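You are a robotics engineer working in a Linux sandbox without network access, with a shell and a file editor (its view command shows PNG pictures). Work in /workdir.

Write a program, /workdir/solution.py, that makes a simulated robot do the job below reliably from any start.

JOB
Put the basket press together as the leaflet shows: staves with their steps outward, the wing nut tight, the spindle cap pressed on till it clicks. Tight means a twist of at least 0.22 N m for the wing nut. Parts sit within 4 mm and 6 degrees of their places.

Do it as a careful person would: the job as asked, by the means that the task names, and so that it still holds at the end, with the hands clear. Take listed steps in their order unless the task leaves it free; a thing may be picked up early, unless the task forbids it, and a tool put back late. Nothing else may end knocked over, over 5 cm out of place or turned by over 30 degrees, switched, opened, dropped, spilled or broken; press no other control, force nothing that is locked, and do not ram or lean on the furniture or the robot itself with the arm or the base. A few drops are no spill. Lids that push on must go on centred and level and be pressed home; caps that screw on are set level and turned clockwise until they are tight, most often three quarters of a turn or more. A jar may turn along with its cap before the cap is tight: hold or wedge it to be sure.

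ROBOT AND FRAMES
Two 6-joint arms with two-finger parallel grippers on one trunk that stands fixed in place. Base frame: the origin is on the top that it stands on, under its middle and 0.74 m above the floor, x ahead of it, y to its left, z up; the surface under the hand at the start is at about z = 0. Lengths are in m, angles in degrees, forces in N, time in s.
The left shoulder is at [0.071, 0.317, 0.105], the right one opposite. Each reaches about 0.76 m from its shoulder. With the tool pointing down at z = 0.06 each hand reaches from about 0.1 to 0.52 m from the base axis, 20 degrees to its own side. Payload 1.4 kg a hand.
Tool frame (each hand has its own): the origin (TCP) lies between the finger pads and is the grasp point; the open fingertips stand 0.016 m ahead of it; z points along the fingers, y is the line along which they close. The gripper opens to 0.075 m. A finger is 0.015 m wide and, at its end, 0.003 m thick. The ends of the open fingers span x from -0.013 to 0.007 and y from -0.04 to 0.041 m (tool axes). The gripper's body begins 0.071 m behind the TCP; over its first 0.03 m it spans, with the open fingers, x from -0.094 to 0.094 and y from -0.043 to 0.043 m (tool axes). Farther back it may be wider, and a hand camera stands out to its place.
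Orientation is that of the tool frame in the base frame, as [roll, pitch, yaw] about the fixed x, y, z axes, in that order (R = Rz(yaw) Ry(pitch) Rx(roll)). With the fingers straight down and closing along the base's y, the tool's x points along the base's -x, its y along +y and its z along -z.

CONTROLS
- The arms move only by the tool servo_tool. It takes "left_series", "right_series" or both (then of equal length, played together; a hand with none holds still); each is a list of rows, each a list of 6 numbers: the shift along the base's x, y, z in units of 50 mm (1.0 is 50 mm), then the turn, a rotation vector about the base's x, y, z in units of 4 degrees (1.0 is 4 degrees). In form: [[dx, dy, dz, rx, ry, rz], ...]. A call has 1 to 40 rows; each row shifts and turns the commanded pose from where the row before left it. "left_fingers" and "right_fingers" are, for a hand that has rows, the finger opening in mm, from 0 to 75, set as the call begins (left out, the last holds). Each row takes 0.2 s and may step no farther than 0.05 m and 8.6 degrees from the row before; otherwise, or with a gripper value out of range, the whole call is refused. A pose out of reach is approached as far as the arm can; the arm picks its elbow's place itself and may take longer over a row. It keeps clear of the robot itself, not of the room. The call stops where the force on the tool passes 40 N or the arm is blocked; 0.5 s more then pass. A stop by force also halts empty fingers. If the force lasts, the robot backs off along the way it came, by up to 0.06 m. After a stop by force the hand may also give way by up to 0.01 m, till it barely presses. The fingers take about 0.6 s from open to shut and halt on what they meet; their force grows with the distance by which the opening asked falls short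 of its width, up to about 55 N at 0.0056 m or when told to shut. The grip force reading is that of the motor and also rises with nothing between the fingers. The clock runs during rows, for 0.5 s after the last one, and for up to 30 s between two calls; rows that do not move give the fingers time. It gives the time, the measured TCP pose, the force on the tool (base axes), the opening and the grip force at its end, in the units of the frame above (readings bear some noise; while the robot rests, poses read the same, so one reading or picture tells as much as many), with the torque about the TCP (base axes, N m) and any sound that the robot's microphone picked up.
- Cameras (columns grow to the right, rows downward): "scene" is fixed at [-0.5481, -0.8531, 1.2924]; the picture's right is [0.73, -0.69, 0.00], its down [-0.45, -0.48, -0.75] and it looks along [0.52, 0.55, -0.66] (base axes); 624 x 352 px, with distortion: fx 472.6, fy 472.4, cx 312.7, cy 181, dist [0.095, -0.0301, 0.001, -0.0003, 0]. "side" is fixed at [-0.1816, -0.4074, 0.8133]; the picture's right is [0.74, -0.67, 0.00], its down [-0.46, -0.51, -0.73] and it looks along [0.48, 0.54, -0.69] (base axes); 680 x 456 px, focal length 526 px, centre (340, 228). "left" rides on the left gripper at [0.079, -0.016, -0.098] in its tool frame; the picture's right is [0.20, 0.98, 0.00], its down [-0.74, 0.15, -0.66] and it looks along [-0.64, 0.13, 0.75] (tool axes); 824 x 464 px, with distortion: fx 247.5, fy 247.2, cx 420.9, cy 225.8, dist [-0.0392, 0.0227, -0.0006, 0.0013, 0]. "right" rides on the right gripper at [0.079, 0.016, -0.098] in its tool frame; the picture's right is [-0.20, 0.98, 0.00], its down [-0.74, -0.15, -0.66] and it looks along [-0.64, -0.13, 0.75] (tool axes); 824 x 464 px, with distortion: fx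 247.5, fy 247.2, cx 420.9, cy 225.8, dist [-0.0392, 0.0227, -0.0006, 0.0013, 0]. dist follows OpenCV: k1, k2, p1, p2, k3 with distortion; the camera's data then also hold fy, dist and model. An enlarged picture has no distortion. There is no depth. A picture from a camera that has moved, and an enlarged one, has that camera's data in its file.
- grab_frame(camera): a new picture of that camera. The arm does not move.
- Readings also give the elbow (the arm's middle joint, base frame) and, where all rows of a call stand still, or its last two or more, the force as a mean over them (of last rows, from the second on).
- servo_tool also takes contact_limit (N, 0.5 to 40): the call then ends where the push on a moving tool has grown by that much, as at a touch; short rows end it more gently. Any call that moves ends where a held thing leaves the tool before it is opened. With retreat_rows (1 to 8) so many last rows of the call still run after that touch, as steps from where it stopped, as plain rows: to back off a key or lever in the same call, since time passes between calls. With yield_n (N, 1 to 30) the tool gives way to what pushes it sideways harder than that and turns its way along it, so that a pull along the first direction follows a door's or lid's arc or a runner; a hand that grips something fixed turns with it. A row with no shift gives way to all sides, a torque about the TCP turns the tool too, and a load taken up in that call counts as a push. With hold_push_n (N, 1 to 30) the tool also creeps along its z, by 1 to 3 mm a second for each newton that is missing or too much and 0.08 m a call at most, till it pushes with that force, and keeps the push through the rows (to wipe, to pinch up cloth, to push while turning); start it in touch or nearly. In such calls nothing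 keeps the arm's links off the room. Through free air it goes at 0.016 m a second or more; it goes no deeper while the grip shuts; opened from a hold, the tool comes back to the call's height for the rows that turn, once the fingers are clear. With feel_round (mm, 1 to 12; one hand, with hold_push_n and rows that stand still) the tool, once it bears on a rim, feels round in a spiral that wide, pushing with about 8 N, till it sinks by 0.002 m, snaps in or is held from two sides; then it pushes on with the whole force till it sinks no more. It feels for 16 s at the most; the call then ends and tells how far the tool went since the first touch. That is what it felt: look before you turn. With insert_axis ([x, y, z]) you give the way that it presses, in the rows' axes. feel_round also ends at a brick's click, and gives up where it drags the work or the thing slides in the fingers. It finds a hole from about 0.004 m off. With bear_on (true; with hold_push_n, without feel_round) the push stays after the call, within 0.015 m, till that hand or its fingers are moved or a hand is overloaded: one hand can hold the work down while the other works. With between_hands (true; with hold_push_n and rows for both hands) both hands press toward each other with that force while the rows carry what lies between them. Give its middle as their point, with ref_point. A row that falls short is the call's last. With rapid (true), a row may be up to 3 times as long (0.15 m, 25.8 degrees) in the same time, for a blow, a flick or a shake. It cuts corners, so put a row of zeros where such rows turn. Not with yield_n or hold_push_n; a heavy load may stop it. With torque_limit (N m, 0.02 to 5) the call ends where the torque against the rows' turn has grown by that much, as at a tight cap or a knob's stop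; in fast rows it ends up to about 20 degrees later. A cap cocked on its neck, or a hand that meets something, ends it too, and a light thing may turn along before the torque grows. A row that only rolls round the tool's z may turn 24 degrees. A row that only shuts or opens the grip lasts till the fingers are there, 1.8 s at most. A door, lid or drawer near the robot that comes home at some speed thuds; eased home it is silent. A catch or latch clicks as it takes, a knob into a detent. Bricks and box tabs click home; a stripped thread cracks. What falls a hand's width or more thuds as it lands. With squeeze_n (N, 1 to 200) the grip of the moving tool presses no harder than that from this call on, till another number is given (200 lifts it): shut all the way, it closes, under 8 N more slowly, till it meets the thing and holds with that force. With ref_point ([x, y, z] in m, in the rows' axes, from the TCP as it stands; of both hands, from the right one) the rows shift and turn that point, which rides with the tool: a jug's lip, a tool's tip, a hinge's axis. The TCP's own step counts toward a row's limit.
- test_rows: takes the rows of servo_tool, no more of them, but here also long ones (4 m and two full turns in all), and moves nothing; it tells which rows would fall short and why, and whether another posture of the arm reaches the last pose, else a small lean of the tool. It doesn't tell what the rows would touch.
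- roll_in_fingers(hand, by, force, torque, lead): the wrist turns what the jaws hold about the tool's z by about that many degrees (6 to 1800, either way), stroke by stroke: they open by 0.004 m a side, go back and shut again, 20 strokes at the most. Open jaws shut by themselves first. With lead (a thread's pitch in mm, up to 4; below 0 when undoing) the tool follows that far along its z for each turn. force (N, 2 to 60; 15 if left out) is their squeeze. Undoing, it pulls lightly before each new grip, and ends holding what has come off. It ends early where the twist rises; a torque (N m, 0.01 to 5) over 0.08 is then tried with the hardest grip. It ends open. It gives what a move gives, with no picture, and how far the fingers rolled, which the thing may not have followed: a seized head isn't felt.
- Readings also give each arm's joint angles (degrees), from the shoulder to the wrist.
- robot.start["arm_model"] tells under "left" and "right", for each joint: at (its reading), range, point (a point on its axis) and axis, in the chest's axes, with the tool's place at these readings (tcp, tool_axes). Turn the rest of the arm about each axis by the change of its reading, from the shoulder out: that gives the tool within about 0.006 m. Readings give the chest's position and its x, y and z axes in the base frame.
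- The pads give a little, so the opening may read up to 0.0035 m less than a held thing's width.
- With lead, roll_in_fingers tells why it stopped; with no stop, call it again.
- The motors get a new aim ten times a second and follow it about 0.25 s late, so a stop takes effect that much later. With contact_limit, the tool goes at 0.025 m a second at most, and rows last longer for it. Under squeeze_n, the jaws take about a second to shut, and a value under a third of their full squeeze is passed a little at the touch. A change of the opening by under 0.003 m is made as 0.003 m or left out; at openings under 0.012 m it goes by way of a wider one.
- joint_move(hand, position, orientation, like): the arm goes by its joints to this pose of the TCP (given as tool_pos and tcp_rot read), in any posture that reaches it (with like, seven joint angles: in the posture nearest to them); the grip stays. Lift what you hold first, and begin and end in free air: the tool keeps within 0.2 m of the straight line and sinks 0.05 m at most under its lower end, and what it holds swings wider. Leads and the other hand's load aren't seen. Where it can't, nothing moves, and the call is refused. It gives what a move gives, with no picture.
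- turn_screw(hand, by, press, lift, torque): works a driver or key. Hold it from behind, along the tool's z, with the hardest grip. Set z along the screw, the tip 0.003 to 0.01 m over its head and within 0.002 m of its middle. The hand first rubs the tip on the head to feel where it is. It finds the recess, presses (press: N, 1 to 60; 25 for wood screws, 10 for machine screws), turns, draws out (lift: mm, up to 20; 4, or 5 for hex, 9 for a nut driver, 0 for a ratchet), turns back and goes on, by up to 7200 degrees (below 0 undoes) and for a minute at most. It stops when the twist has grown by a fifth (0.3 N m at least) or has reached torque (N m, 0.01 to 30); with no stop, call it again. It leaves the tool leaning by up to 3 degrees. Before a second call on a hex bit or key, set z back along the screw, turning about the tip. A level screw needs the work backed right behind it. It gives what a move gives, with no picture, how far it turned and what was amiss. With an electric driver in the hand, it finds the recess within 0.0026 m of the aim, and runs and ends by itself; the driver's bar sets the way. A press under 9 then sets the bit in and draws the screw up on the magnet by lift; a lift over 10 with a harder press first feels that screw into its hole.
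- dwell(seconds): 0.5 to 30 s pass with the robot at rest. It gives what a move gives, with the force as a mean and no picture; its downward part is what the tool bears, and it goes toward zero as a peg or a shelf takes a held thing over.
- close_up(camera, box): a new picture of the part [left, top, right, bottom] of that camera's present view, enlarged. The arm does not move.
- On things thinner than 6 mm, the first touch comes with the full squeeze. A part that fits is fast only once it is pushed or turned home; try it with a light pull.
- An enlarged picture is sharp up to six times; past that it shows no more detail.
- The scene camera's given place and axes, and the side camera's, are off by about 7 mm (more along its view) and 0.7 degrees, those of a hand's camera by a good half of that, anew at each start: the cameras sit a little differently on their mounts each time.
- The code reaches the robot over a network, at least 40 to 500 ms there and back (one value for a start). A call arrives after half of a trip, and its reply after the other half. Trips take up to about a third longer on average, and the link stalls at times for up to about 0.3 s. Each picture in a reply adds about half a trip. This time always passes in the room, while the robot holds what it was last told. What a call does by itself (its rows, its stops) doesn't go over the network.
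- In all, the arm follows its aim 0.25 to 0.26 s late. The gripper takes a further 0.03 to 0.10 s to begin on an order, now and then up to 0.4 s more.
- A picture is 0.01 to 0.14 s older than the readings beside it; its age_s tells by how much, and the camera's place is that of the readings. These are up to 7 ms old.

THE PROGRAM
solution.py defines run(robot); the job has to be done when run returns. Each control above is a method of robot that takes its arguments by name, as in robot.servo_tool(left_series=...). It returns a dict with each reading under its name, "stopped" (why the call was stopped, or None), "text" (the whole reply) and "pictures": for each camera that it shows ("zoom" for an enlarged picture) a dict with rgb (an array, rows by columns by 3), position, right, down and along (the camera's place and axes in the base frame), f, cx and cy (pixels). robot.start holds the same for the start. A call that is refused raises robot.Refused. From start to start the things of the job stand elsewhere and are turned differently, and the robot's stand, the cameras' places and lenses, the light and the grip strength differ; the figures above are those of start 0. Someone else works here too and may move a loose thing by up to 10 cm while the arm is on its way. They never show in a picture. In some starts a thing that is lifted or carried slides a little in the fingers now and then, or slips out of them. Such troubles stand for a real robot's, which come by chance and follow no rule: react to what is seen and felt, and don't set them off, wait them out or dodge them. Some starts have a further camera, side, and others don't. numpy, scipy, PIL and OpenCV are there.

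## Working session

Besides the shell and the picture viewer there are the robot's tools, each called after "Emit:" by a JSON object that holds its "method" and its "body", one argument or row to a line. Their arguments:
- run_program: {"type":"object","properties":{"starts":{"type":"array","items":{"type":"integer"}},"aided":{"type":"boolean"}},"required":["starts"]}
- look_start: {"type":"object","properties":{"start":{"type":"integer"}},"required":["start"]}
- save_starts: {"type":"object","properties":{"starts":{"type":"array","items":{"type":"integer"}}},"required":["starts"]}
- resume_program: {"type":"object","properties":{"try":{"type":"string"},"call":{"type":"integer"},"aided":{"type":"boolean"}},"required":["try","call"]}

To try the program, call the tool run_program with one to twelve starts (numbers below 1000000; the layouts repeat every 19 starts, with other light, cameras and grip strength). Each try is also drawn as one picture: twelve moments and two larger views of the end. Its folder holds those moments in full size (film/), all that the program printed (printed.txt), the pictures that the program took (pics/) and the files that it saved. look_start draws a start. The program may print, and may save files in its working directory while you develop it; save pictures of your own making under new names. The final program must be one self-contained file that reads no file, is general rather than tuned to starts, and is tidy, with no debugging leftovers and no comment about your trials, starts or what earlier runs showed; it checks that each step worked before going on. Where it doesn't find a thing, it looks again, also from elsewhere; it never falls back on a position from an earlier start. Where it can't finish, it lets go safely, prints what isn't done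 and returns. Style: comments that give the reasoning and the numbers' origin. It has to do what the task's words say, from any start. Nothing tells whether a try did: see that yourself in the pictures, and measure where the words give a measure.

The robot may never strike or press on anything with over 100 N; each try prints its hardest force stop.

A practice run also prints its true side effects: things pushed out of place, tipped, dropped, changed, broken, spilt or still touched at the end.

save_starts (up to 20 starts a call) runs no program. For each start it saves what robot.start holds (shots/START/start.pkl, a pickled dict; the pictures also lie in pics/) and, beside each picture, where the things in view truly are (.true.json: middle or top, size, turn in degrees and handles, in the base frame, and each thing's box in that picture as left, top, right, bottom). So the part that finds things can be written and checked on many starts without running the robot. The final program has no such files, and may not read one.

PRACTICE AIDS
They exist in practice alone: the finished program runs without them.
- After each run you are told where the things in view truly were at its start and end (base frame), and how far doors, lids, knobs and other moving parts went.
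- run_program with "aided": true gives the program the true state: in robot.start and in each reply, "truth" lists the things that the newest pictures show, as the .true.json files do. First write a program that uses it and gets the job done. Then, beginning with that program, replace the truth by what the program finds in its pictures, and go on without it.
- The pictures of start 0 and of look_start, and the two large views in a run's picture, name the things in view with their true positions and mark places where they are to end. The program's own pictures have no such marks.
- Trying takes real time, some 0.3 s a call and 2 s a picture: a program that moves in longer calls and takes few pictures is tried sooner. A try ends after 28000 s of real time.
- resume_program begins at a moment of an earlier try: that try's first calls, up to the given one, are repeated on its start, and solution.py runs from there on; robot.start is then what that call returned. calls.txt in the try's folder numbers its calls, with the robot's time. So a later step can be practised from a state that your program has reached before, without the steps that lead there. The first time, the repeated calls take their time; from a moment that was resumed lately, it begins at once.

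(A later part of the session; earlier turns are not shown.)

```bash
cd /workdir; cat src/c_arm.py
```

```text
# ---------------------------------------------------------------------------
# The arms.
# ---------------------------------------------------------------------------

# How far each joint's command must lead before it overcomes its friction. The elbow's
# sign is set against its neighbours' so that shaking all joints hardly tilts the tool.
STICTION = np.array([0.45, 0.55, -0.7, 0.65, 0.45, 0.6]) * DEG
# The joints' springs, in N m to the radian.
STIFFNESS = np.array([80, 80, 80, 10, 10, 10])
# A shake that dies away, in units of that, leaves every joint at its command.
FADE = np.linspace(2.0, 0.3, 12)


def spins(axis, angles):
    """Turns about one coordinate axis, as a stack of poses."""
    i, j = (axis + 1) % 3, (axis + 2) % 3
    T = np.tile(np.eye(4), (len(angles), 1, 1))
    T[:, i, i] = T[:, j, j] = np.cos(angles)
    T[:, j, i], T[:, i, j] = np.sin(angles), -np.sin(angles)
    return T


def tool_reading(reply, hand):
    R = Rotation.from_euler("xyz", reply[hand + "_tcp_rot"], degrees=True).as_matrix()
    return pose(R, reply[hand + "_tool_pos"])


def camera_pose(picture):
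    axes = np.array([picture["right"], picture["down"], picture["along"]]).T
    return pose(Rotation.from_matrix(axes).as_matrix(), picture["position"])


class Linkage:
    """An arm's geometry, taken from the robot's own model.

    Joint angles are in radians: bearing, shoulder, elbow and wrist pitch (each 0 when in line,
    with the arm straight up), the wrist's sideways lean and the roll. All methods take stacks.
    """

    AXES = (2, 1, 1, 1, 0, 2)

    def __init__(self, start, hand):
        model, used = start["arm_model"][hand], [0, 1, 3, 4, 5, 6]
        chest = pose(np.array(start["chest axes"]).T, start["chest position"])
        point = apply(chest, model["point"])[used]
        axis = np.array(model["axis"])[used] @ chest[:3, :3].T
        tool = chest @ pose(np.array(model["tool_axes"]).T, model["tcp"])
        meet = point[4] + axis[4] * ((point[5] - point[4]) @ axis[4])
        self.foot = np.r_[point[0, :2], point[1, 2]]
        self.out, *self.lengths = np.linalg.norm(np.diff([self.foot, *point[1:4], meet], axis=0), axis=1)
        self.tcp = -apply(inverse(tool), meet)
        at = self.solve(tool[None])
        sense = [F[0, :3, k] @ a for F, k, a in zip(self.frames(at), self.AXES, axis)]
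        travel = (np.array(model["range"]) - np.array(model["at"])[:, None])[used] * DEG
        self.limits = np.sort(at.T + np.sign(sense)[:, None] * travel, axis=1).T
        # With the elbow nearly straight, the least error in reach swings it a long way.
        self.limits[0, 2] = max(self.limits[0, 2], 20 * DEG)

    def frames(self, q):
        """The pose of each joint, then of the tool."""
        before = [shift(*self.foot), shift(self.out), *(shift(z=d) for d in self.lengths), np.eye(4)]
        frames = [np.eye(4)]
        for step, axis, angles in zip(before, self.AXES, q.T):
            frames.append(frames[-1] @ step @ spins(axis, angles))
        return frames[1:] + [frames[-1] @ shift(*self.tcp)]

    def solve(self, T):
        """The joint angles, elbow up, for tool poses; not a number where out of reach."""
        upper, fore, wrist = self.lengths
        meet = T[:, :3, 3] - T[:, :3, :3] @ self.tcp - self.foot
        bearing = np.arctan2(meet[:, 1], meet[:, 0])
        R = spins(2, -bearing) @ T
        pitch = np.arctan2(R[:, 0, 2], R[:, 2, 2]) % (2 * math.pi)
        r = np.hypot(meet[:, 0], meet[:, 1]) - self.out - wrist * np.sin(pitch)
        z = meet[:, 2] - wrist * np.cos(pitch)
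        cosine = (r * r + z * z - upper ** 2 - fore ** 2) / (2 * upper * fore)
        # The margin lets a noisy reading of a straight arm through.
        elbow = np.where(np.abs(cosine) < 1.02, np.arccos(np.clip(cosine, -1, 1)), np.nan)
        shoulder = np.arctan2(r, z) - np.arctan2(fore * np.sin(elbow), upper + fore * np.cos(elbow))
        return np.c_[bearing, shoulder, elbow, pitch - shoulder - elbow,
                     -np.arcsin(np.clip(R[:, 1, 2], -1, 1)), np.arctan2(R[:, 1, 0], R[:, 1, 1])]


class Arm:
    """One arm with its hand and camera. Poses and angles are the true ones, not those read.

    The readings differ from the truth by an offset and a sag in each joint and by how the whole
    arm stands. These errors are fitted to the camera's sightings of the press.
    """

    # Their likely sizes: joint offsets, sag for each metre of overhang, then a shift and a turn
    # of the whole arm, and of the tool on its wrist.
    DOUBT = np.r_[np.array([0.7, 0.7, 0.7, 3, 3, 3, 2, 2, 4, 6]) * DEG,
                  np.array([30, 30, 10]) * MM, np.array([0.5, 0.5, 5]) * DEG,
                  np.array([1, 1, 2]) * MM, np.array([0.3, 0.3, 0.1]) * DEG]

    def __init__(self, robot, hand):
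        self.robot, self.hand = robot, hand
        self.linkage = Linkage(robot.start, hand)
        self.errors = np.zeros(len(self.DOUBT))
        self.sightings = []
        self.lens = robot.start["pictures"][hand]
        self.mount = inverse(tool_reading(robot.start, hand)) @ camera_pose(self.lens)
        self.held = None        # the part in the hand, and its pose in the tool frame
        self.heard = ""         # the sounds during this arm's moves
        self.take_readings(robot.start)
        self.command = self.reading

    # -- The model ----------------------------------------------------------

    def bend(self, q):
        """True angles less read ones."""
        frames = self.linkage.frames(q)
        mass = (frames[5] @ shift(z=0.07))[:, :3, 3]
        bend = np.tile(self.errors[:6], (len(q), 1))
        for j in range(1, 5):
            overhang = np.cross(UP, mass - frames[j][:, :3, 3])
            bend[:, j] += self.errors[5 + j] * (overhang * frames[j][:, :3, Linkage.AXES[j]]).sum(1)
        return bend

    def ends(self):
        """What the errors add before the first joint and after the last."""
        foot = shift(*self.linkage.foot)
        return moved(foot, self.errors[10:16]) @ inverse(foot), moved(np.eye(4), self.errors[16:])

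    def frames(self, q):
        before, after = self.ends()
        frames = [before @ F for F in self.linkage.frames(np.atleast_2d(q))]
        return frames[:6] + [frames[6] @ after]

    def solve(self, T):
        before, after = self.ends()
        return self.linkage.solve(inverse(before) @ np.reshape(T, (-1, 4, 4)) @ inverse(after))

    def guard(self, readings):
        """How far the hand is from where the robot's own guard would stop it: near the arm's foot,
        or with the camera near the upper arm. These zones are as test_rows tells them, to some 5 mm."""
        frames = self.linkage.frames(readings)
        spots = np.array([(-22, 0, -48), (-42, 0, -55), (-61, 0, -62), (80, 17 * np.sign(self.mount[1, 3]), -116)])
        spots = spots * MM @ frames[6][:, :3, :3].transpose(0, 2, 1) + frames[6][:, None, :3, 3]
        outside = np.maximum(np.abs(spots - self.linkage.foot * (1, 1, 0)) - (0.004, 0.07, 0.037), 0)
        off_foot = (np.linalg.norm(outside, axis=2) - (0.089, 0.089, 0.089, 0.056)).min(1)
        x, y, z = ((spots[:, 3] - frames[1][:, :3, 3])[:, None] @ frames[1][:, :3, :3])[:, 0].T
        return np.minimum(off_foot, np.linalg.norm([x, y, np.minimum(z, 0)], axis=0) - 0.064)

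    def room(self, q):
        """Degrees to the nearest joint limit, by the true and by the read angles, or to the guard."""
        (low, high), readings = self.linkage.limits, q - self.bend(q)
        room = np.min([np.minimum(a - low, high - a).min(1) for a in (q, readings)], axis=0) / DEG
        return np.nan_to_num(np.minimum(room, 2 + self.guard(readings) / (3 * MM)), nan=-90)

    def true_angles(self, reading):
        reading = np.atleast_2d(reading)
        return reading + self.bend(reading + self.errors[:6])

    @property
    def q(self):
        return self.true_angles(self.reading)[0]

    @property
    def T(self):
        return self.frames(self.q)[-1][0]

    @property
    def aim(self):
        """The pose that the arm would take if nothing held it back."""
        return self.frames(self.true_angles(self.command))[-1][0]

    def learn(self):
        """Fit the errors to the sightings: pairs of read angles and the tool's pose as seen."""
        readings, seen = map(np.array, zip(*self.sightings))

        def misfit(scaled):
            self.errors = scaled * self.DOUBT
            model = self.frames(self.true_angles(readings))[-1]
            turns = Rotation.from_matrix(seen[:, :3, :3] @ model[:, :3, :3].transpose(0, 2, 1))
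            # Play in the gears leaves each sighting some 0.5 mm and 0.12 degrees off.
            return np.r_[(seen - model)[:, :3, 3].ravel() / (0.5 * MM),
                         turns.as_rotvec().ravel() / (0.12 * DEG), scaled]

        misfit(least_squares(misfit, self.errors / self.DOUBT, loss="soft_l1", f_scale=2).x)

    # -- Moving -------------------------------------------------------------

    def take_readings(self, reply):
        self.reading = self.linkage.solve(tool_reading(reply, self.hand)[None])[0]
        self.opening = reply[self.hand + "_gripper_width"]
        self.force = np.array(reply[self.hand + "_force"])
        self.torque = np.array(reply[self.hand + "_ft_torque"])
        self.reply = reply

    def rows(self, commands):
        """The robot's rows, in its units of 50 mm and 4 degrees, that lead through these commands."""
        poses = self.linkage.frames(np.vstack([self.command, commands]))[-1]
        return np.array([gap(A, B) / ([0.05] * 3 + [4 * DEG] * 3) for A, B in zip(poses, poses[1:])])

    def play(self, path, shake=0.0, fingers=None, **options):
        """Go through these joint angles, one to a row. Tells why it stopped early, if it did."""
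        path = np.atleast_2d(path)
        swing = shake * (-1.0) ** np.arange(len(path))
        commands = path - self.bend(path) + swing[:, None] * STICTION
        # A row may step 50 mm and 8.6 degrees; longer steps are split.
        sizes = (np.linalg.norm(self.rows(commands).reshape(-1, 2, 3), axis=2) / (0.9, 2)).max(1)
        commands = np.vstack([np.linspace(a, b, int(size) + 2)[1:]
                              for a, b, size in zip([self.command, *commands], commands, sizes)])
        if fingers is not None:
            options[self.hand + "_fingers"] = min(fingers / MM, 75)
        for first in range(0, len(commands), 40):
            options[self.hand + "_series"] = self.rows(commands[first:first + 40]).tolist()
            try:
                self.take_readings(self.robot.servo_tool(**options))
            except self.robot.Refused as refusal:
                raise Trouble(f"the {self.hand} arm's move was refused: {refusal}") from refusal
            self.command = commands[first:first + 40][-1]
            self.heard += "".join(line for line in self.reply["text"].splitlines() if line.startswith("heard"))
            stopped = self.reply["stopped"] or ("out of reach" in self.reply["text"] and "out of reach")
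            if stopped:
                self.command = self.reading
                if self.held and "left the tool" in stopped:
                    raise Trouble(f"the {self.held[0].name} slipped in the fingers")
                return stopped
        return None

    def paced(self, corners, pace):
        """Joint angles by way of these corners. Given how many steps of 4 cm or 7 degrees that
        way takes, the function pace gives the length of each row, in any unit."""
        corners = np.vstack([self.true_angles(self.command), corners])
        path = np.vstack([np.linspace(a, b, 25) for a, b in zip(corners, corners[1:])])
        tool = self.frames(path)[-1]
        swing = Rotation.from_matrix(tool[1:, :3, :3] @ tool[:-1, :3, :3].transpose(0, 2, 1)).magnitude()
        swing = np.maximum(swing, np.abs(np.diff(path, axis=0)).max(1))
        stride = np.linalg.norm(np.diff(tool[:, :3, 3], axis=0), axis=1)
        steps = np.r_[0, np.cumsum(np.maximum(stride / 0.04, swing / (7 * DEG)))]
        along = np.cumsum(pace(steps[-1]))
        return np.array([np.interp(along / along[-1] * steps[-1], steps, angles) for angles in path.T]).T

    def allows(self, corners):
        """Whether the robot's own guard lets the arm pass by way of these joint angles."""
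        # The test overlooks a shortfall of 3 mm in each row, so the rows have to be long.
        path = self.paced(corners, lambda steps: np.ones(min(int(1.5 * steps) + 1, 40)))
        try:
            reply = self.robot.test_rows(**{self.hand + "_series": self.rows(path - self.bend(path)).tolist()})
        except self.robot.Refused:
            return False
        return "fall short" not in reply["text"]

    def glide(self, corners, **options):
        """Go through free air by way of these joint angles, easing in and out, and slower with a load."""
        def pace(steps):
            rows = np.arange(int(steps * (1.5 if self.held else 1)) + 4)
            return np.minimum(np.minimum(rows, rows[::-1]) + 1, 4)

        stopped = self.play(self.paced(corners, pace), **options)
        # In free air only friction parts a joint from its command; anything more is sag or drift.
        self.command = self.reading + np.clip(self.command - self.reading, -np.abs(STICTION), np.abs(STICTION))
        return stopped

    def follow(self, poses, shake=0.0, **options):
        path = self.solve(poses)
        if self.room(path).min() < min(self.room(self.q[None])[0], 0) - 2:
            raise Trouble(f"the {self.hand} arm cannot reach along its path")
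        return self.play(path, shake, **options)

    def line(self, T, stride=5 * MM):
        """Poses that lead straight to T, by at most this stride and 3 degrees to a row."""
        start = self.aim
        step = gap(start, T)
        count = 1 + int(max(np.linalg.norm(step[:3]) / stride, np.linalg.norm(step[3:]) / (3 * DEG)))
        return [blend(start, T, (k + 1) / count) for k in range(count)]

    def settle(self, T, within=MM, way=()):
        """Bring the tool to pose T in free air, from close by or along a way of poses.

        Tells what kept it from getting there, if anything did.
        """
        foot, before, corrected = self.held[1] if self.held else np.eye(4), np.zeros(6), 0
        for attempt in range(5):
            stopped = self.follow([*way] + [T] * (len(FADE) + 1), np.r_[np.ones(len(way)), FADE, 0])
            if stopped:
                return stopped
            # A turn counts by what it does 3 cm away.
            miss, way = gap(self.T @ foot, T @ foot) * np.repeat((1, 0.03), 3), ()
            size = np.linalg.norm(miss[:3]) + np.linalg.norm(miss[3:])
            # A miss that outlasts its correction means contact; more would only press harder.
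            if size > within + 3 * MM and miss @ before > 0.8 * before @ before:
                self.command = self.command - corrected
                return "something holds it back"
            # The shake shows where the command really leads, give or take 0.6 mm each time.
            correction = (self.reading - self.command) / (1 + attempt / 2)
            self.command, corrected, before = self.command + correction, corrected + correction, miss
            if size < within:
                break
        return None

    def grip(self, opening, **options):
        """Set the fingers and give them a second."""
        self.play(np.repeat(self.true_angles(self.command), 5, axis=0), fingers=opening, **options)

    def eased(self, poses, pivot):
        """These tool poses, each tipped outward as far as the wrist's range needs.

        The pivot is a point in the tool frame.
        """
        points = poses[:, :3, :3] @ pivot + poses[:, :3, 3]
        axes = unit(np.cross(points - self.linkage.foot, UP))
        poses, tipped = poses.copy(), poses.copy()
        room = self.room(self.solve(poses))
        for _ in range(30):
            if room.min() >= 2:
                break
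            tipped[:, :3, :3] = Rotation.from_rotvec(axes * 1.5 * DEG).as_matrix() @ tipped[:, :3, :3]
            tipped[:, :3, 3] = points - tipped[:, :3, :3] @ pivot
            now = self.room(self.solve(tipped))
            better = (room < 2) & (now > room)
            poses[better], room[better] = tipped[better], now[better]
        return poses

    def press(self, poses, force, shake):
        """Follow these poses with the load's foot bearing down with this force (N).

        Each joint leads by just what its spring needs. A command that simply lay deeper would
        fold the soft wrist, and tip the load and slide it aside.
        """
        frames = self.frames(self.q)
        foot = (frames[-1][0] @ self.held[1])[:3, 3]
        torques = [np.cross(F[0, :3, k], foot - F[0, :3, 3]) @ -UP for F, k in zip(frames, Linkage.AXES)]
        return self.play(self.solve(poses) + np.reshape(force, (-1, 1)) * torques / STIFFNESS, shake)

    # -- Looking ------------------------------------------------------------

    def picture(self, points=None, margin=8 * MM):
        """A picture from the hand: the whole view, or a close-up that takes in these points."""
        if points is None:
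            return self.robot.grab_frame(camera=self.hand)["pictures"][self.hand]
        view = View(self.lens, [Link(self.T @ self.mount)])
        around = np.vstack([np.eye(3), -np.eye(3)]) * margin
        at = np.clip(view.project((np.asarray(points)[:, None] + around).reshape(-1, 3)), 0, view.size)
        # Past six times a close-up shows no more.
        half = view.size / 2 * np.clip((np.ptp(at, axis=0) / view.size).max(), 1 / 6, 0.99)
        middle = np.clip((at.min(0) + at.max(0)) / 2, half, view.size - half)
        box = [int(k) for k in (*(middle - half), *(middle + half))]
        return self.robot.close_up(camera=self.hand, box=box)["pictures"]["zoom"]

    def hand_items(self, link):
        """The hand's own parts, which hide things from a camera."""
        fingers = [Item(FINGERS[side], link, Link(shift(y=side * self.opening / 2)), fitted=False,
                        margin=1.5 * MM) for side in (-1, 1)]
        return fingers + [Item(PALM, link, fitted=False, margin=3 * MM)]

    def calibrate_mount(self):
        """Find where the camera sits on the hand, from the fingers' edges at two openings."""
        at = self.mount[:3, 3]
        # The camera's given place is off by some 3 mm and 0.3 degrees along each axis.
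        slip = Link(np.eye(4), (3, 3, 3, 0.3, 0.3, 0.3))
        chain, views = [Link(shift(*at)), slip, Link(shift(*-at) @ self.mount)], []
        for opening in (0.045, 0.075):
            self.grip(opening)
            items = [Item(FINGERS[side], Link(shift(y=side * self.opening / 2))) for side in (-1, 1)]
            frame = [(0.005, y * (opening / 2 + 0.02), z) for y in (-1, 1) for z in (-0.04, 0.02)]
            views.append(View(self.picture(apply(self.T, frame)), chain, items))
        starts = [shift(*d) for d in itertools.product(np.array((0, -4, 4, -8, 8)) * MM, repeat=3)]
        # True fits score 0.55 to 0.8; those that pair the wrong edges stay under 0.45.
        if best_fit(views, slip, starts, (3, 2, 1, 0.5, 0.25)).score() < 0.48:
            return False
        self.mount = chain_pose(chain)
        return True

    # -- The room that it takes ---------------------------------------------

    def balls(self, q):
        """Balls around the upper arm (5), forearm, wrist and hand: middles and radii."""
        frames = self.frames(q)
        upper, fore, wrist = self.linkage.lengths
        spots = ([(1, (0, 0, upper * t), 0.045) for t in np.linspace(0, 1, 5)]
                 + [(2, (-0.02, 0, fore * t), 0.045) for t in np.linspace(0.2, 1, 5)]
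                 + [(3, (0, 0, wrist), 0.04), (3, (-0.045, 0, wrist + 0.01), 0.042), (5, (0, 0, 0.04), 0.036),
                    (6, (-0.041, 0, -0.08), 0.07), (6, (-0.015, 0, -0.02), 0.055),
                    (6, (0.035, 0, -0.115), 0.025), (6, self.mount[:3, 3] + (0.007, 0, -0.008), 0.022)])
        middles = np.stack([(frames[k] @ np.r_[at, 1])[:, :3] for k, at, _ in spots], axis=1)
        return middles, np.array([radius for _, _, radius in spots])
```

```bash
cd /workdir; cat src/d_scene.py src/e_find.py
```

```text
# ---------------------------------------------------------------------------
# The table: what stands on it, and ways for the arms between these things.
# ---------------------------------------------------------------------------

class Thing:
    """Something on the table. Its pose is None while it is not known."""

    def __init__(self, name, shape, T=None, period=0):
        self.name, self.shape, self.T = name, shape, T
        self.period = period    # degrees after which it looks the same; 0 if it is round
        self.corners = np.vstack(shape.blocks)
        self.low, self.high = self.corners.min(0), self.corners.max(0)
        self.centre, self.radius = (self.low + self.high) / 2, (self.high - self.low).max() / 2
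        self.skin = np.array(bunches(np.vstack([shape.points[::4], self.corners])))

    def outline(self, T=None):
        return apply(self.T if T is None else T, self.corners)

    def middle(self, T=None):
        return apply(self.T if T is None else T, self.centre)

    def turns(self):
        """The turns about its own axis that make no difference."""
        return np.array([rot_z(a) for a in np.arange(0, 360, self.period or 12)])

    def resting(self, R):
        """Its pose on the table with its middle over the origin, after this turn from upright."""
        return shift(*-self.middle(R)[:2], -self.outline(R)[:, 2].min()) @ R

    def attitudes(self, step, R=np.eye(4)):
        """The same at headings so many degrees apart."""
        period = self.period if abs(R[2, 2]) > 0.99 else 360
        return np.array([rot_z(a) @ self.resting(R) for a in np.arange(0, period or 1, step)])


def grid(x, y, pitch):
    """Points of the table top, in rows."""
    u, v = np.meshgrid(np.arange(*x, pitch), np.arange(*y, pitch), indexing="ij")
    return np.stack([u, v, 0 * u], axis=-1)


def parked(arm, bearing=None):
    """Drawn back over its stand with the hand high, by default turned away from the other arm."""
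    return np.array([30 * np.sign(arm.linkage.foot[1]) if bearing is None else bearing, -25, 80, 88, 0, 0]) * DEG


class Scene:
    # Clearances beyond this are all alike.
    PLENTY = 0.03

    def __init__(self, robot):
        self.robot = robot
        self.random = np.random.default_rng(0)
        self.left, self.right = self.arms = Arm(robot, "left"), Arm(robot, "right")
        stand, mast = Shape(), Shape()
        stand.tube(0, 42, 0, 110)
        stand.box((-36, 36), (-100, 100), (0, 6), False)
        mast.tube(0, 50, 0, 900)
        self.things = [Thing("arm stand", stand, shift(*arm.linkage.foot[:2])) for arm in self.arms]
        self.things.append(Thing("camera mast", mast, shift()))
        # The hands stay above this height while anything on the table is unaccounted for.
        self.floor = 0.0
        # Postures in which something went wrong, as pairs of an arm and its joint angles.
        self.shunned = []
        self.press = self.rack = self.beyond = None
        self.clicked = False

    def other(self, arm):
        return self.left if arm is self.right else self.right

    def placed(self, *but):
        return [thing for thing in self.things if thing.T is not None and thing not in but]

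    def clearance(self, arm, q, opening=None, skip=(), planning=False):
        """For each set of joint angles, the least distance from the arm and its load to anything.

        For planning, the hand counts as empty and the other arm as parked.
        """
        q, load, other = np.atleast_2d(q), None if planning else arm.held, self.other(arm)
        skin = hand_skin(round((opening or arm.opening) / MM), np.sign(arm.mount[1, 3]))
        # The fingertips are meant to come close to the table.
        tips = (np.linalg.norm(skin[..., ::2], axis=2) < 0.022) * 0.008
        if load:
            skin = np.vstack([skin, apply(load[1], load[0].skin)])
            tips = np.vstack([tips, np.zeros(load[0].skin.shape[:2])])
        tool, (balls, radii) = arm.frames(q)[-1], arm.balls(q)
        heights = tool[:, 2, :3] @ skin.reshape(-1, 3).T + tool[:, 2, 3:] + tips.ravel()
        least = np.minimum(heights.min(1), (balls[:, 3:13, 2] - radii[3:13]).min(1))
        least = np.minimum(least - self.floor, self.PLENTY)
        # Balls around the bunches tell which of them need a closer look.
        middles = skin.mean(1)
        padding = np.r_[np.linalg.norm(skin - middles[:, None], axis=2).max(1), radii[3:13] + 0.01]
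        middles = np.concatenate([middles @ tool[:, :3, :3].transpose(0, 2, 1) + tool[:, None, :3, 3],
                                  balls[:, 3:13]], axis=1)
        for thing in self.placed(*skip):
            to_thing = inverse(thing.T)
            local = apply(to_thing, middles)
            row, k = np.nonzero(np.maximum(thing.low - local, local - thing.high).max(2) - padding < least[:, None])
            if len(row):
                bound = thing.shape.distance(local[row, k]) - padding[k]
                np.minimum.at(least, row, bound + np.where(k < len(skin), 2 * padding[k], 0))
                close = (bound < least[row]) & (k < len(skin))
                T = to_thing @ tool[row[close]]
                points = skin[k[close]] @ T[:, :3, :3].transpose(0, 2, 1) + T[:, None, :3, 3]
                np.minimum.at(least, row[close], thing.shape.distance(points.reshape(-1, 3)).reshape(-1, 24).min(1))
        others, sizes = other.balls(parked(other) if planning else other.q)
        apart = np.linalg.norm(balls[:, :, None] - others, axis=3) - radii[:, None] - sizes
        folded = np.linalg.norm(balls[:, 13:, None] - balls[:, None, :5], axis=3) - radii[13:, None] - radii[:5]
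        # The robot's own guard steps in early between the arms; the balls are roomy within one.
        return np.minimum(least, np.minimum(apart.min((1, 2)) - 0.01, folded.min((1, 2)) + 0.01))

    def waypoints(self, arm, ends, scatter, count):
        """Postures to try between two ends: raised over the straight way, or drawn back."""
        share = self.random.choice([0, 0, 0.25, 0.5, 0.75, 1, 1], count)
        tools = arm.frames(ends)[-1]
        raised = []
        for t in share:
            T = moved(blend(*tools, t), self.random.normal(0, scatter, 6) * [0.15, 0.15, 0, 0.5, 0.5, 1])
            T[2, 3] += self.random.uniform(0.01, 0.2)
            raised.append(moved(T, np.r_[0, 0, 0, unit(np.cross(T[:3, 3] - arm.linkage.foot, UP))
                                         * self.random.uniform(0, 0.6)]))
        back = ends[0] + share[:, None] * (ends[1] - ends[0])
        back[:, 1:] += self.random.uniform(0.1, 1, (count, 1)) * (parked(arm) - back)[:, 1:]
        nodes = np.vstack([arm.solve(raised), back + self.random.normal(0, scatter / 2, back.shape)])
        nodes = nodes[arm.room(nodes) > 2]
        return nodes[self.clearance(arm, nodes) > 0.022]

    def route(self, arm, goal):
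        """Joint angles by way of which the arm gets to the goal without touching anything."""
        ends = np.array([arm.q, goal])
        at_ends = self.clearance(arm, ends)

        def free(legs):
            paths = [np.linspace(a, b, 4 + int(np.abs(b - a).max() / (2.5 * DEG))) for a, b in legs]
            if not paths:
                return np.zeros(0, bool)
            q = np.vstack(paths)
            # Underway the arm strays by up to a centimetre; near either end it goes slowly.
            needed = np.minimum((at_ends - 3 * MM + 0.03 * cdist(q, ends)).min(1), 0.018)
            firsts = np.cumsum([0] + [len(path) for path in paths[:-1]])
            return np.logical_and.reduceat(self.clearance(arm, q) >= needed, firsts)

        if free([ends])[0] and arm.allows(ends[1:]):
            return ends[1:]
        for scatter, count in ((0.1, 25), (0.15, 60), (0.25, 120), (0.4, 200)):
            nodes = self.waypoints(arm, ends, scatter, count)
            early = nodes[free([(ends[0], node) for node in nodes])]
            late = nodes[free([(node, ends[1]) for node in nodes])]
            lengths = cdist(early, ends[:1]) + cdist(early, late) + cdist(ends[1:], late)
            legs = [(early[k // len(late)], late[k % len(late)]) for k in np.argsort(lengths, None)[:count]]
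            legs += [(node, node) for node in early if (node == late).all(1).any()]
            for leg in [leg for leg, good in zip(legs, free(legs)) if good][:3]:
                if arm.allows(np.vstack([leg, goal])):
                    return np.vstack([leg, goal])
        raise Trouble(f"the {arm.hand} arm finds no free way")

    def travel(self, arm, goal, **options):
        stopped = arm.glide(self.route(arm, goal), **options)
        if stopped:
            raise Trouble(f"the {arm.hand} arm was stopped on its way: {stopped}")

    def park(self, arm, bearing=None):
        if np.abs(parked(arm, bearing) - arm.q).max() > 5 * DEG:
            self.travel(arm, parked(arm, bearing))

    def way_out(self, arm, T, straight=0.0, opening=None):
        """Poses from T that go straight up so far, and then by the best slant into the open.

        An empty hand with one finger over the other first backs off along its pads instead.
        On the slant the hand may tip about its load's foot, to keep within its range.
        """
        out = UP if arm.held else unit(UP - T[:3, 1] * T[2, 1] - T[:3, 2] * abs(T[2, 1]))
        way = [shift(*h * out) @ T for h in np.linspace(0, straight, 1 + math.ceil(straight / (4 * MM)))]
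        slants = [UP] + [(math.cos(a), math.sin(a), z) for a in np.arange(12) * 30 * DEG for z in (0.2, 1.5)]
        reaches = np.arange(16) * 7 * MM
        rays = np.tile(way[-1], (len(slants), len(reaches), 1, 1))
        rays[..., :3, 3] += unit(slants)[:, None] * reaches[:, None]
        rays = arm.eased(rays.reshape(-1, 4, 4), arm.held[1][:3, 3] if arm.held else np.zeros(3))
        q = arm.solve(rays)
        clear, reached = np.full(len(q), -1.0), arm.room(q) > 0
        clear[reached] = self.clearance(arm, q[reached], opening)
        clear = clear.reshape(len(slants), -1)
        # The best slant ends in the open, is short, and nowhere comes closer than at its start.
        worth = np.minimum(clear, 0.024) + 4 * np.minimum.accumulate(clear, 1) - 0.05 * reaches
        worth[0] += 0.001
        best, count = np.unravel_index(worth.argmax(), worth.shape)
        return way + list(rays.reshape(*clear.shape, 4, 4)[best, 1:count + 1])

    def viewpoints(self, arm, target, distances, heights=(35, 88), count=12000, most=250):
        """Free postures that show the target clear of the fingers, from these distances and
        heights (degrees over the table)."""
        draw = lambda *limits: self.random.uniform(*limits, count)
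        rays = spins(2, draw(0, 2 * math.pi)) @ spins(1, (90 + draw(*heights)) * DEG)
        # The fingers fill the picture's middle, so the target goes 14 to 30 degrees above that.
        cameras = rays @ spins(2, draw(0, 2 * math.pi)) @ spins(1, draw(-25, 25) * DEG) \
            @ spins(0, draw(-30, -20) * DEG)
        cameras[:, :3, 3] = target - rays[:, :3, 2] * draw(*distances)[:, None]
        q = arm.solve(cameras @ inverse(arm.mount))
        q = q[(arm.room(q) > 3) & (np.abs(q[:, 4]) < 50 * DEG)][:most]
        return q[self.clearance(arm, q) > 0.022]

    def view(self, arm, picture, hand=None, fitted=(), hidden=()):
        """A hand's picture with the items to fit, and all else that may stand in front of them."""
        hand = hand or Link(arm.T)
        others = [Item(thing.shape, Link(thing.T), fitted=False, margin=1.5 * MM)
                  for thing in self.placed(*hidden)]
        return View(picture, [hand, Link(arm.mount)], [*fitted, *arm.hand_items(hand), *others])


# ---------------------------------------------------------------------------
# Finding the press, and calibrating the arms on it.
# ---------------------------------------------------------------------------

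# The part of the table that the arms can work on.
TABLE_X, TABLE_Y = (0.04, 0.72), (-0.46, 0.68)
# While a part is unaccounted for, the hands stay this high: over the staves in their rack.
UNSEEN = 0.11


def free_pixels(view):
    """Which pixels show none of the view's other items: the hand, and things already found."""
    camera = chain_pose(view.chain)
    free = np.ones(view.size[::-1], np.uint8)
    for item in view.items:
        for block in () if item.fitted else item.shape.blocks:
            local = apply(inverse(camera) @ chain_pose(item.chain), block)
            local = local[local[:, 2] > 0.005]
            if len(local) > 2:
                cv2.fillConvexPoly(free, cv2.convexHull(view.pixels(local).astype(np.int32)), 0)
    return cv2.erode(free, np.ones((5, 5))) > 0


def peaks(scores, count, apart):
    """Indices of the highest local maxima of a 2-d array."""
    top = (scores == cv2.dilate(scores, np.ones((apart, apart)))) & (scores > 0)
    return np.argwhere(top)[np.argsort(-scores[top])[:count]]


def locate_dish(pictures):
    """Roughly where the press stands: the one red disc of 18 cm, in any of these pictures."""
    pitch = 5 * MM
    spots = grid(TABLE_X, TABLE_Y, pitch) + (0, 0, 0.045)
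    red = np.zeros(spots.shape[:2], np.float32)
    for picture in pictures:
        view = View(picture, [Link(camera_pose(picture))])
        at = view.project(spots.reshape(-1, 3)).reshape(*red.shape, 2).astype(np.float32)
        colour = cv2.remap(view.image, at, None, cv2.INTER_LINEAR)
        # Log of red over green: 0.1 to 0.35 on the wood, over 0.7 on the red paint.
        red = np.maximum(red, colour[..., 0] - colour[..., 1] > 0.55)
    disc = cv2.getStructuringElement(cv2.MORPH_ELLIPSE, (37, 37)).astype(np.float32)
    filled = cv2.filter2D(red, -1, disc / disc.sum(), borderType=cv2.BORDER_CONSTANT)
    filled = cv2.GaussianBlur(filled, (0, 0), 2)
    best = np.unravel_index(filled.argmax(), filled.shape)
    return spots[best][:2] if filled[best] > 0.5 else None


def best_turn(view, item, period):
    """Fit an upright item whose place is about right, trying all its turns."""
    link, yaws = item.chain[0], np.arange(0, period, 1.5)
    T = chain_pose(item.chain)
    maps = edge_maps(view, 0.8 * view.scale(T[:3, 3]))
    scores = np.array([sweep(view, maps, item.shape, T @ rot_z(yaw), np.zeros((1, 3))) for yaw in yaws])
    starts = [link.T] + [link.T @ rot_z(yaws[i]) for i, _ in peaks(scores, 3, 5)]
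    return best_fit([view], link, starts, worth=Fit.evidence, margin=8)


def sight_press(scene, arm):
    """Find the dish in the hand's picture. Gives the tool's true pose, or None, and how well
    the feet show at each of the eight turns that the sockets leave open."""
    press, first = scene.press, not (scene.left.sightings or scene.right.sightings)
    doubt = 0.045 if len(arm.sightings) < 2 else 0.02
    hand = Link(arm.T, (doubt / MM,) * 3 + (doubt / 0.15 / DEG,) * 3)
    # The sockets would mislead until their turn is known, so at first rim and spindle go alone.
    item = Item(dish_shape(0) if first else press.shape, Link(press.T))
    view = scene.view(arm, arm.picture(press.outline(), doubt + 0.01), hand, [item], [press, scene.beyond])
    middle, eye = apply(press.T, (0, 0, 0.05)), (arm.T @ arm.mount)[:3, 3]
    sight = unit(middle - eye)
    across = unit(np.cross(sight, UP))
    offsets = grid((-doubt, doubt), (-doubt, doubt), 1.5 * MM) @ [across, np.cross(sight, across), sight]
    maps, free, starts = edge_maps(view, 1.5 * view.scale(middle)), free_pixels(view), []
    for depth in (0,) if len(arm.sightings) > 2 else (-0.02, 0, 0.02):
        scores = sweep(view, maps, item.shape, press.T, offsets.reshape(-1, 3) + depth * sight, free)
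        for i, j in peaks(scores.reshape(offsets.shape[:2]), 2, 5):
            # The dish may seem displaced because it is, or because the hand leans.
            lean = about(eye, np.cross(offsets[i, j], sight) / np.linalg.norm(middle - eye))
            starts += [shift(*-depth * sight) @ about(middle, sight * twist * DEG) @ change @ arm.T
                       for change in (lean, shift(*-offsets[i, j]))
                       for twist in ((0,) if arm.sightings else (-3, 3))]
    for attempt in range(5):
        fit = best_fit([view], hand, starts, (4, 2, 1, 0.5, 0.3)[attempt > 0:])
        if first:
            item.shape = press.shape
            fit = best_turn(view, item, 45)
        # True fits score 0.55 to 0.7, false ones under 0.45.
        if fit.score() > 0.53:
            break
        # The rim's edges lie close together, and a fit that leans can pair the wrong ones.
        steps = scene.random.normal(size=(12, 6)) * [3 * MM, 3 * MM, 8 * MM, 4 * DEG, 4 * DEG, 0]
        starts = [hand.T] + [moved(shift(*middle), step) @ shift(*-middle) @ hand.T for step in steps]
    if fit.score() < 0.48 or fit.seen() < 1000:
        return None, 0
    seen = chain_pose(item.chain)
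    if first:
        # The first sighting says where the press stands, taking the hand's reading for true.
        press.T = upright(arm.T @ inverse(hand.T) @ seen)
        press.T[2, 3] = 0
    tool, votes = press.T @ inverse(seen) @ hand.T, []
    for k in range(8):
        feet = Item(feet_shape(), Link(press.T @ rot_z(45 * k)))
        fit = Fit([scene.view(arm, view.picture, Link(tool), [feet], [scene.beyond])], (0.5,))
        votes.append(fit.seen() * (fit.score() - 0.15))
    return tool, np.array(votes)


def calibrate(scene, arm):
    """Look at the press from postures as unlike as can be, until the arm's errors are known."""
    choices = scene.viewpoints(arm, apply(scene.press.T, (0, 0, 0.06)), (0.2, 0.34), (35, 75))
    steepness = unit((arm.frames(choices)[-1] @ arm.mount)[:, :3, 3] - scene.press.T[:3, 3])[:, 2]
    taken, mounted, votes = [arm.q], False, 0
    for _ in range(18):
        # The dish is easiest to find from above. Later each step goes a moderate way, so that
        # the last sightings still tell where to look.
        worth = cdist(choices, taken).min(1) - 0.4 * np.linalg.norm(choices - arm.q, axis=1)
        taken.append(choices[np.argmax(worth if arm.sightings else np.minimum(worth, 0.1) + steepness)])
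        try:
            scene.travel(arm, taken[-1])
        except Trouble:
            continue
        mounted = mounted or arm.calibrate_mount()
        seen, feet = sight_press(scene, arm) if mounted else (None, 0)
        if seen is not None:
            arm.sightings.append((arm.reading, seen))
            arm.learn()
            votes = votes + feet
        if len(arm.sightings) == 8:
            return votes
    raise Trouble(f"the {arm.hand} camera does not make out the press")


def recentre(scene):
    """Correct the press's place, which came from one crooked reading, by where the arms stand."""
    change = inverse(upright(blend(*(arm.ends()[0] for arm in scene.arms), 0.5)))
    change[2, 3] = 0
    scene.press.T = change @ scene.press.T
    for arm in scene.arms:
        arm.sightings = [(reading, change @ T) for reading, T in arm.sightings]
        arm.learn()


def find_press(scene):
    """Raise both hands, find the press, and calibrate each arm on it."""
    for arm in scene.arms:
        out = arm.T[:3, 3] - arm.linkage.foot
        arm.follow(arm.line(shift(*arm.T[:2, 3], 0.24) @ rot_z(math.atan2(out[1], out[0]) / DEG)
                            @ rot_y(140) @ rot_z(arm.q[5] / DEG), 0.02))
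    # Nothing of the kit stands higher than the spindle.
    scene.floor = SPINDLE_TOP * MM
    pictures = [p for name, p in scene.robot.start["pictures"].items() if name in ("scene", "side")]
    for bearings in ((-20, 40), (20, 10), (-45, -10)):
        for arm, bearing in zip(scene.arms, bearings):
            scene.park(arm, bearing)
            pictures.append(arm.picture())
        place = locate_dish(pictures)
        if place is not None:
            break
    else:
        raise Trouble("the press is nowhere to be seen")
    scene.press = Thing("press", dish_shape(), shift(*place))
    # Until the rest is found, the hands stay over the staves' tops and near the press's far rim.
    beyond = Shape()
    beyond.box((150, 400), (-500, 500), (0, 300), False)
    scene.beyond = Thing("unknown ground", beyond, shift(*place))
    scene.things += [scene.press, scene.beyond]
    scene.floor = UNSEEN
    votes = 0
    for arm in scene.arms:
        scene.park(scene.other(arm))
        votes = votes + calibrate(scene, arm)
    scene.things.remove(scene.press)
    scene.press = Thing("press", press_shape(), scene.press.T @ rot_z(45 * votes.argmax()))
    scene.things.append(scene.press)
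    recentre(scene)
```

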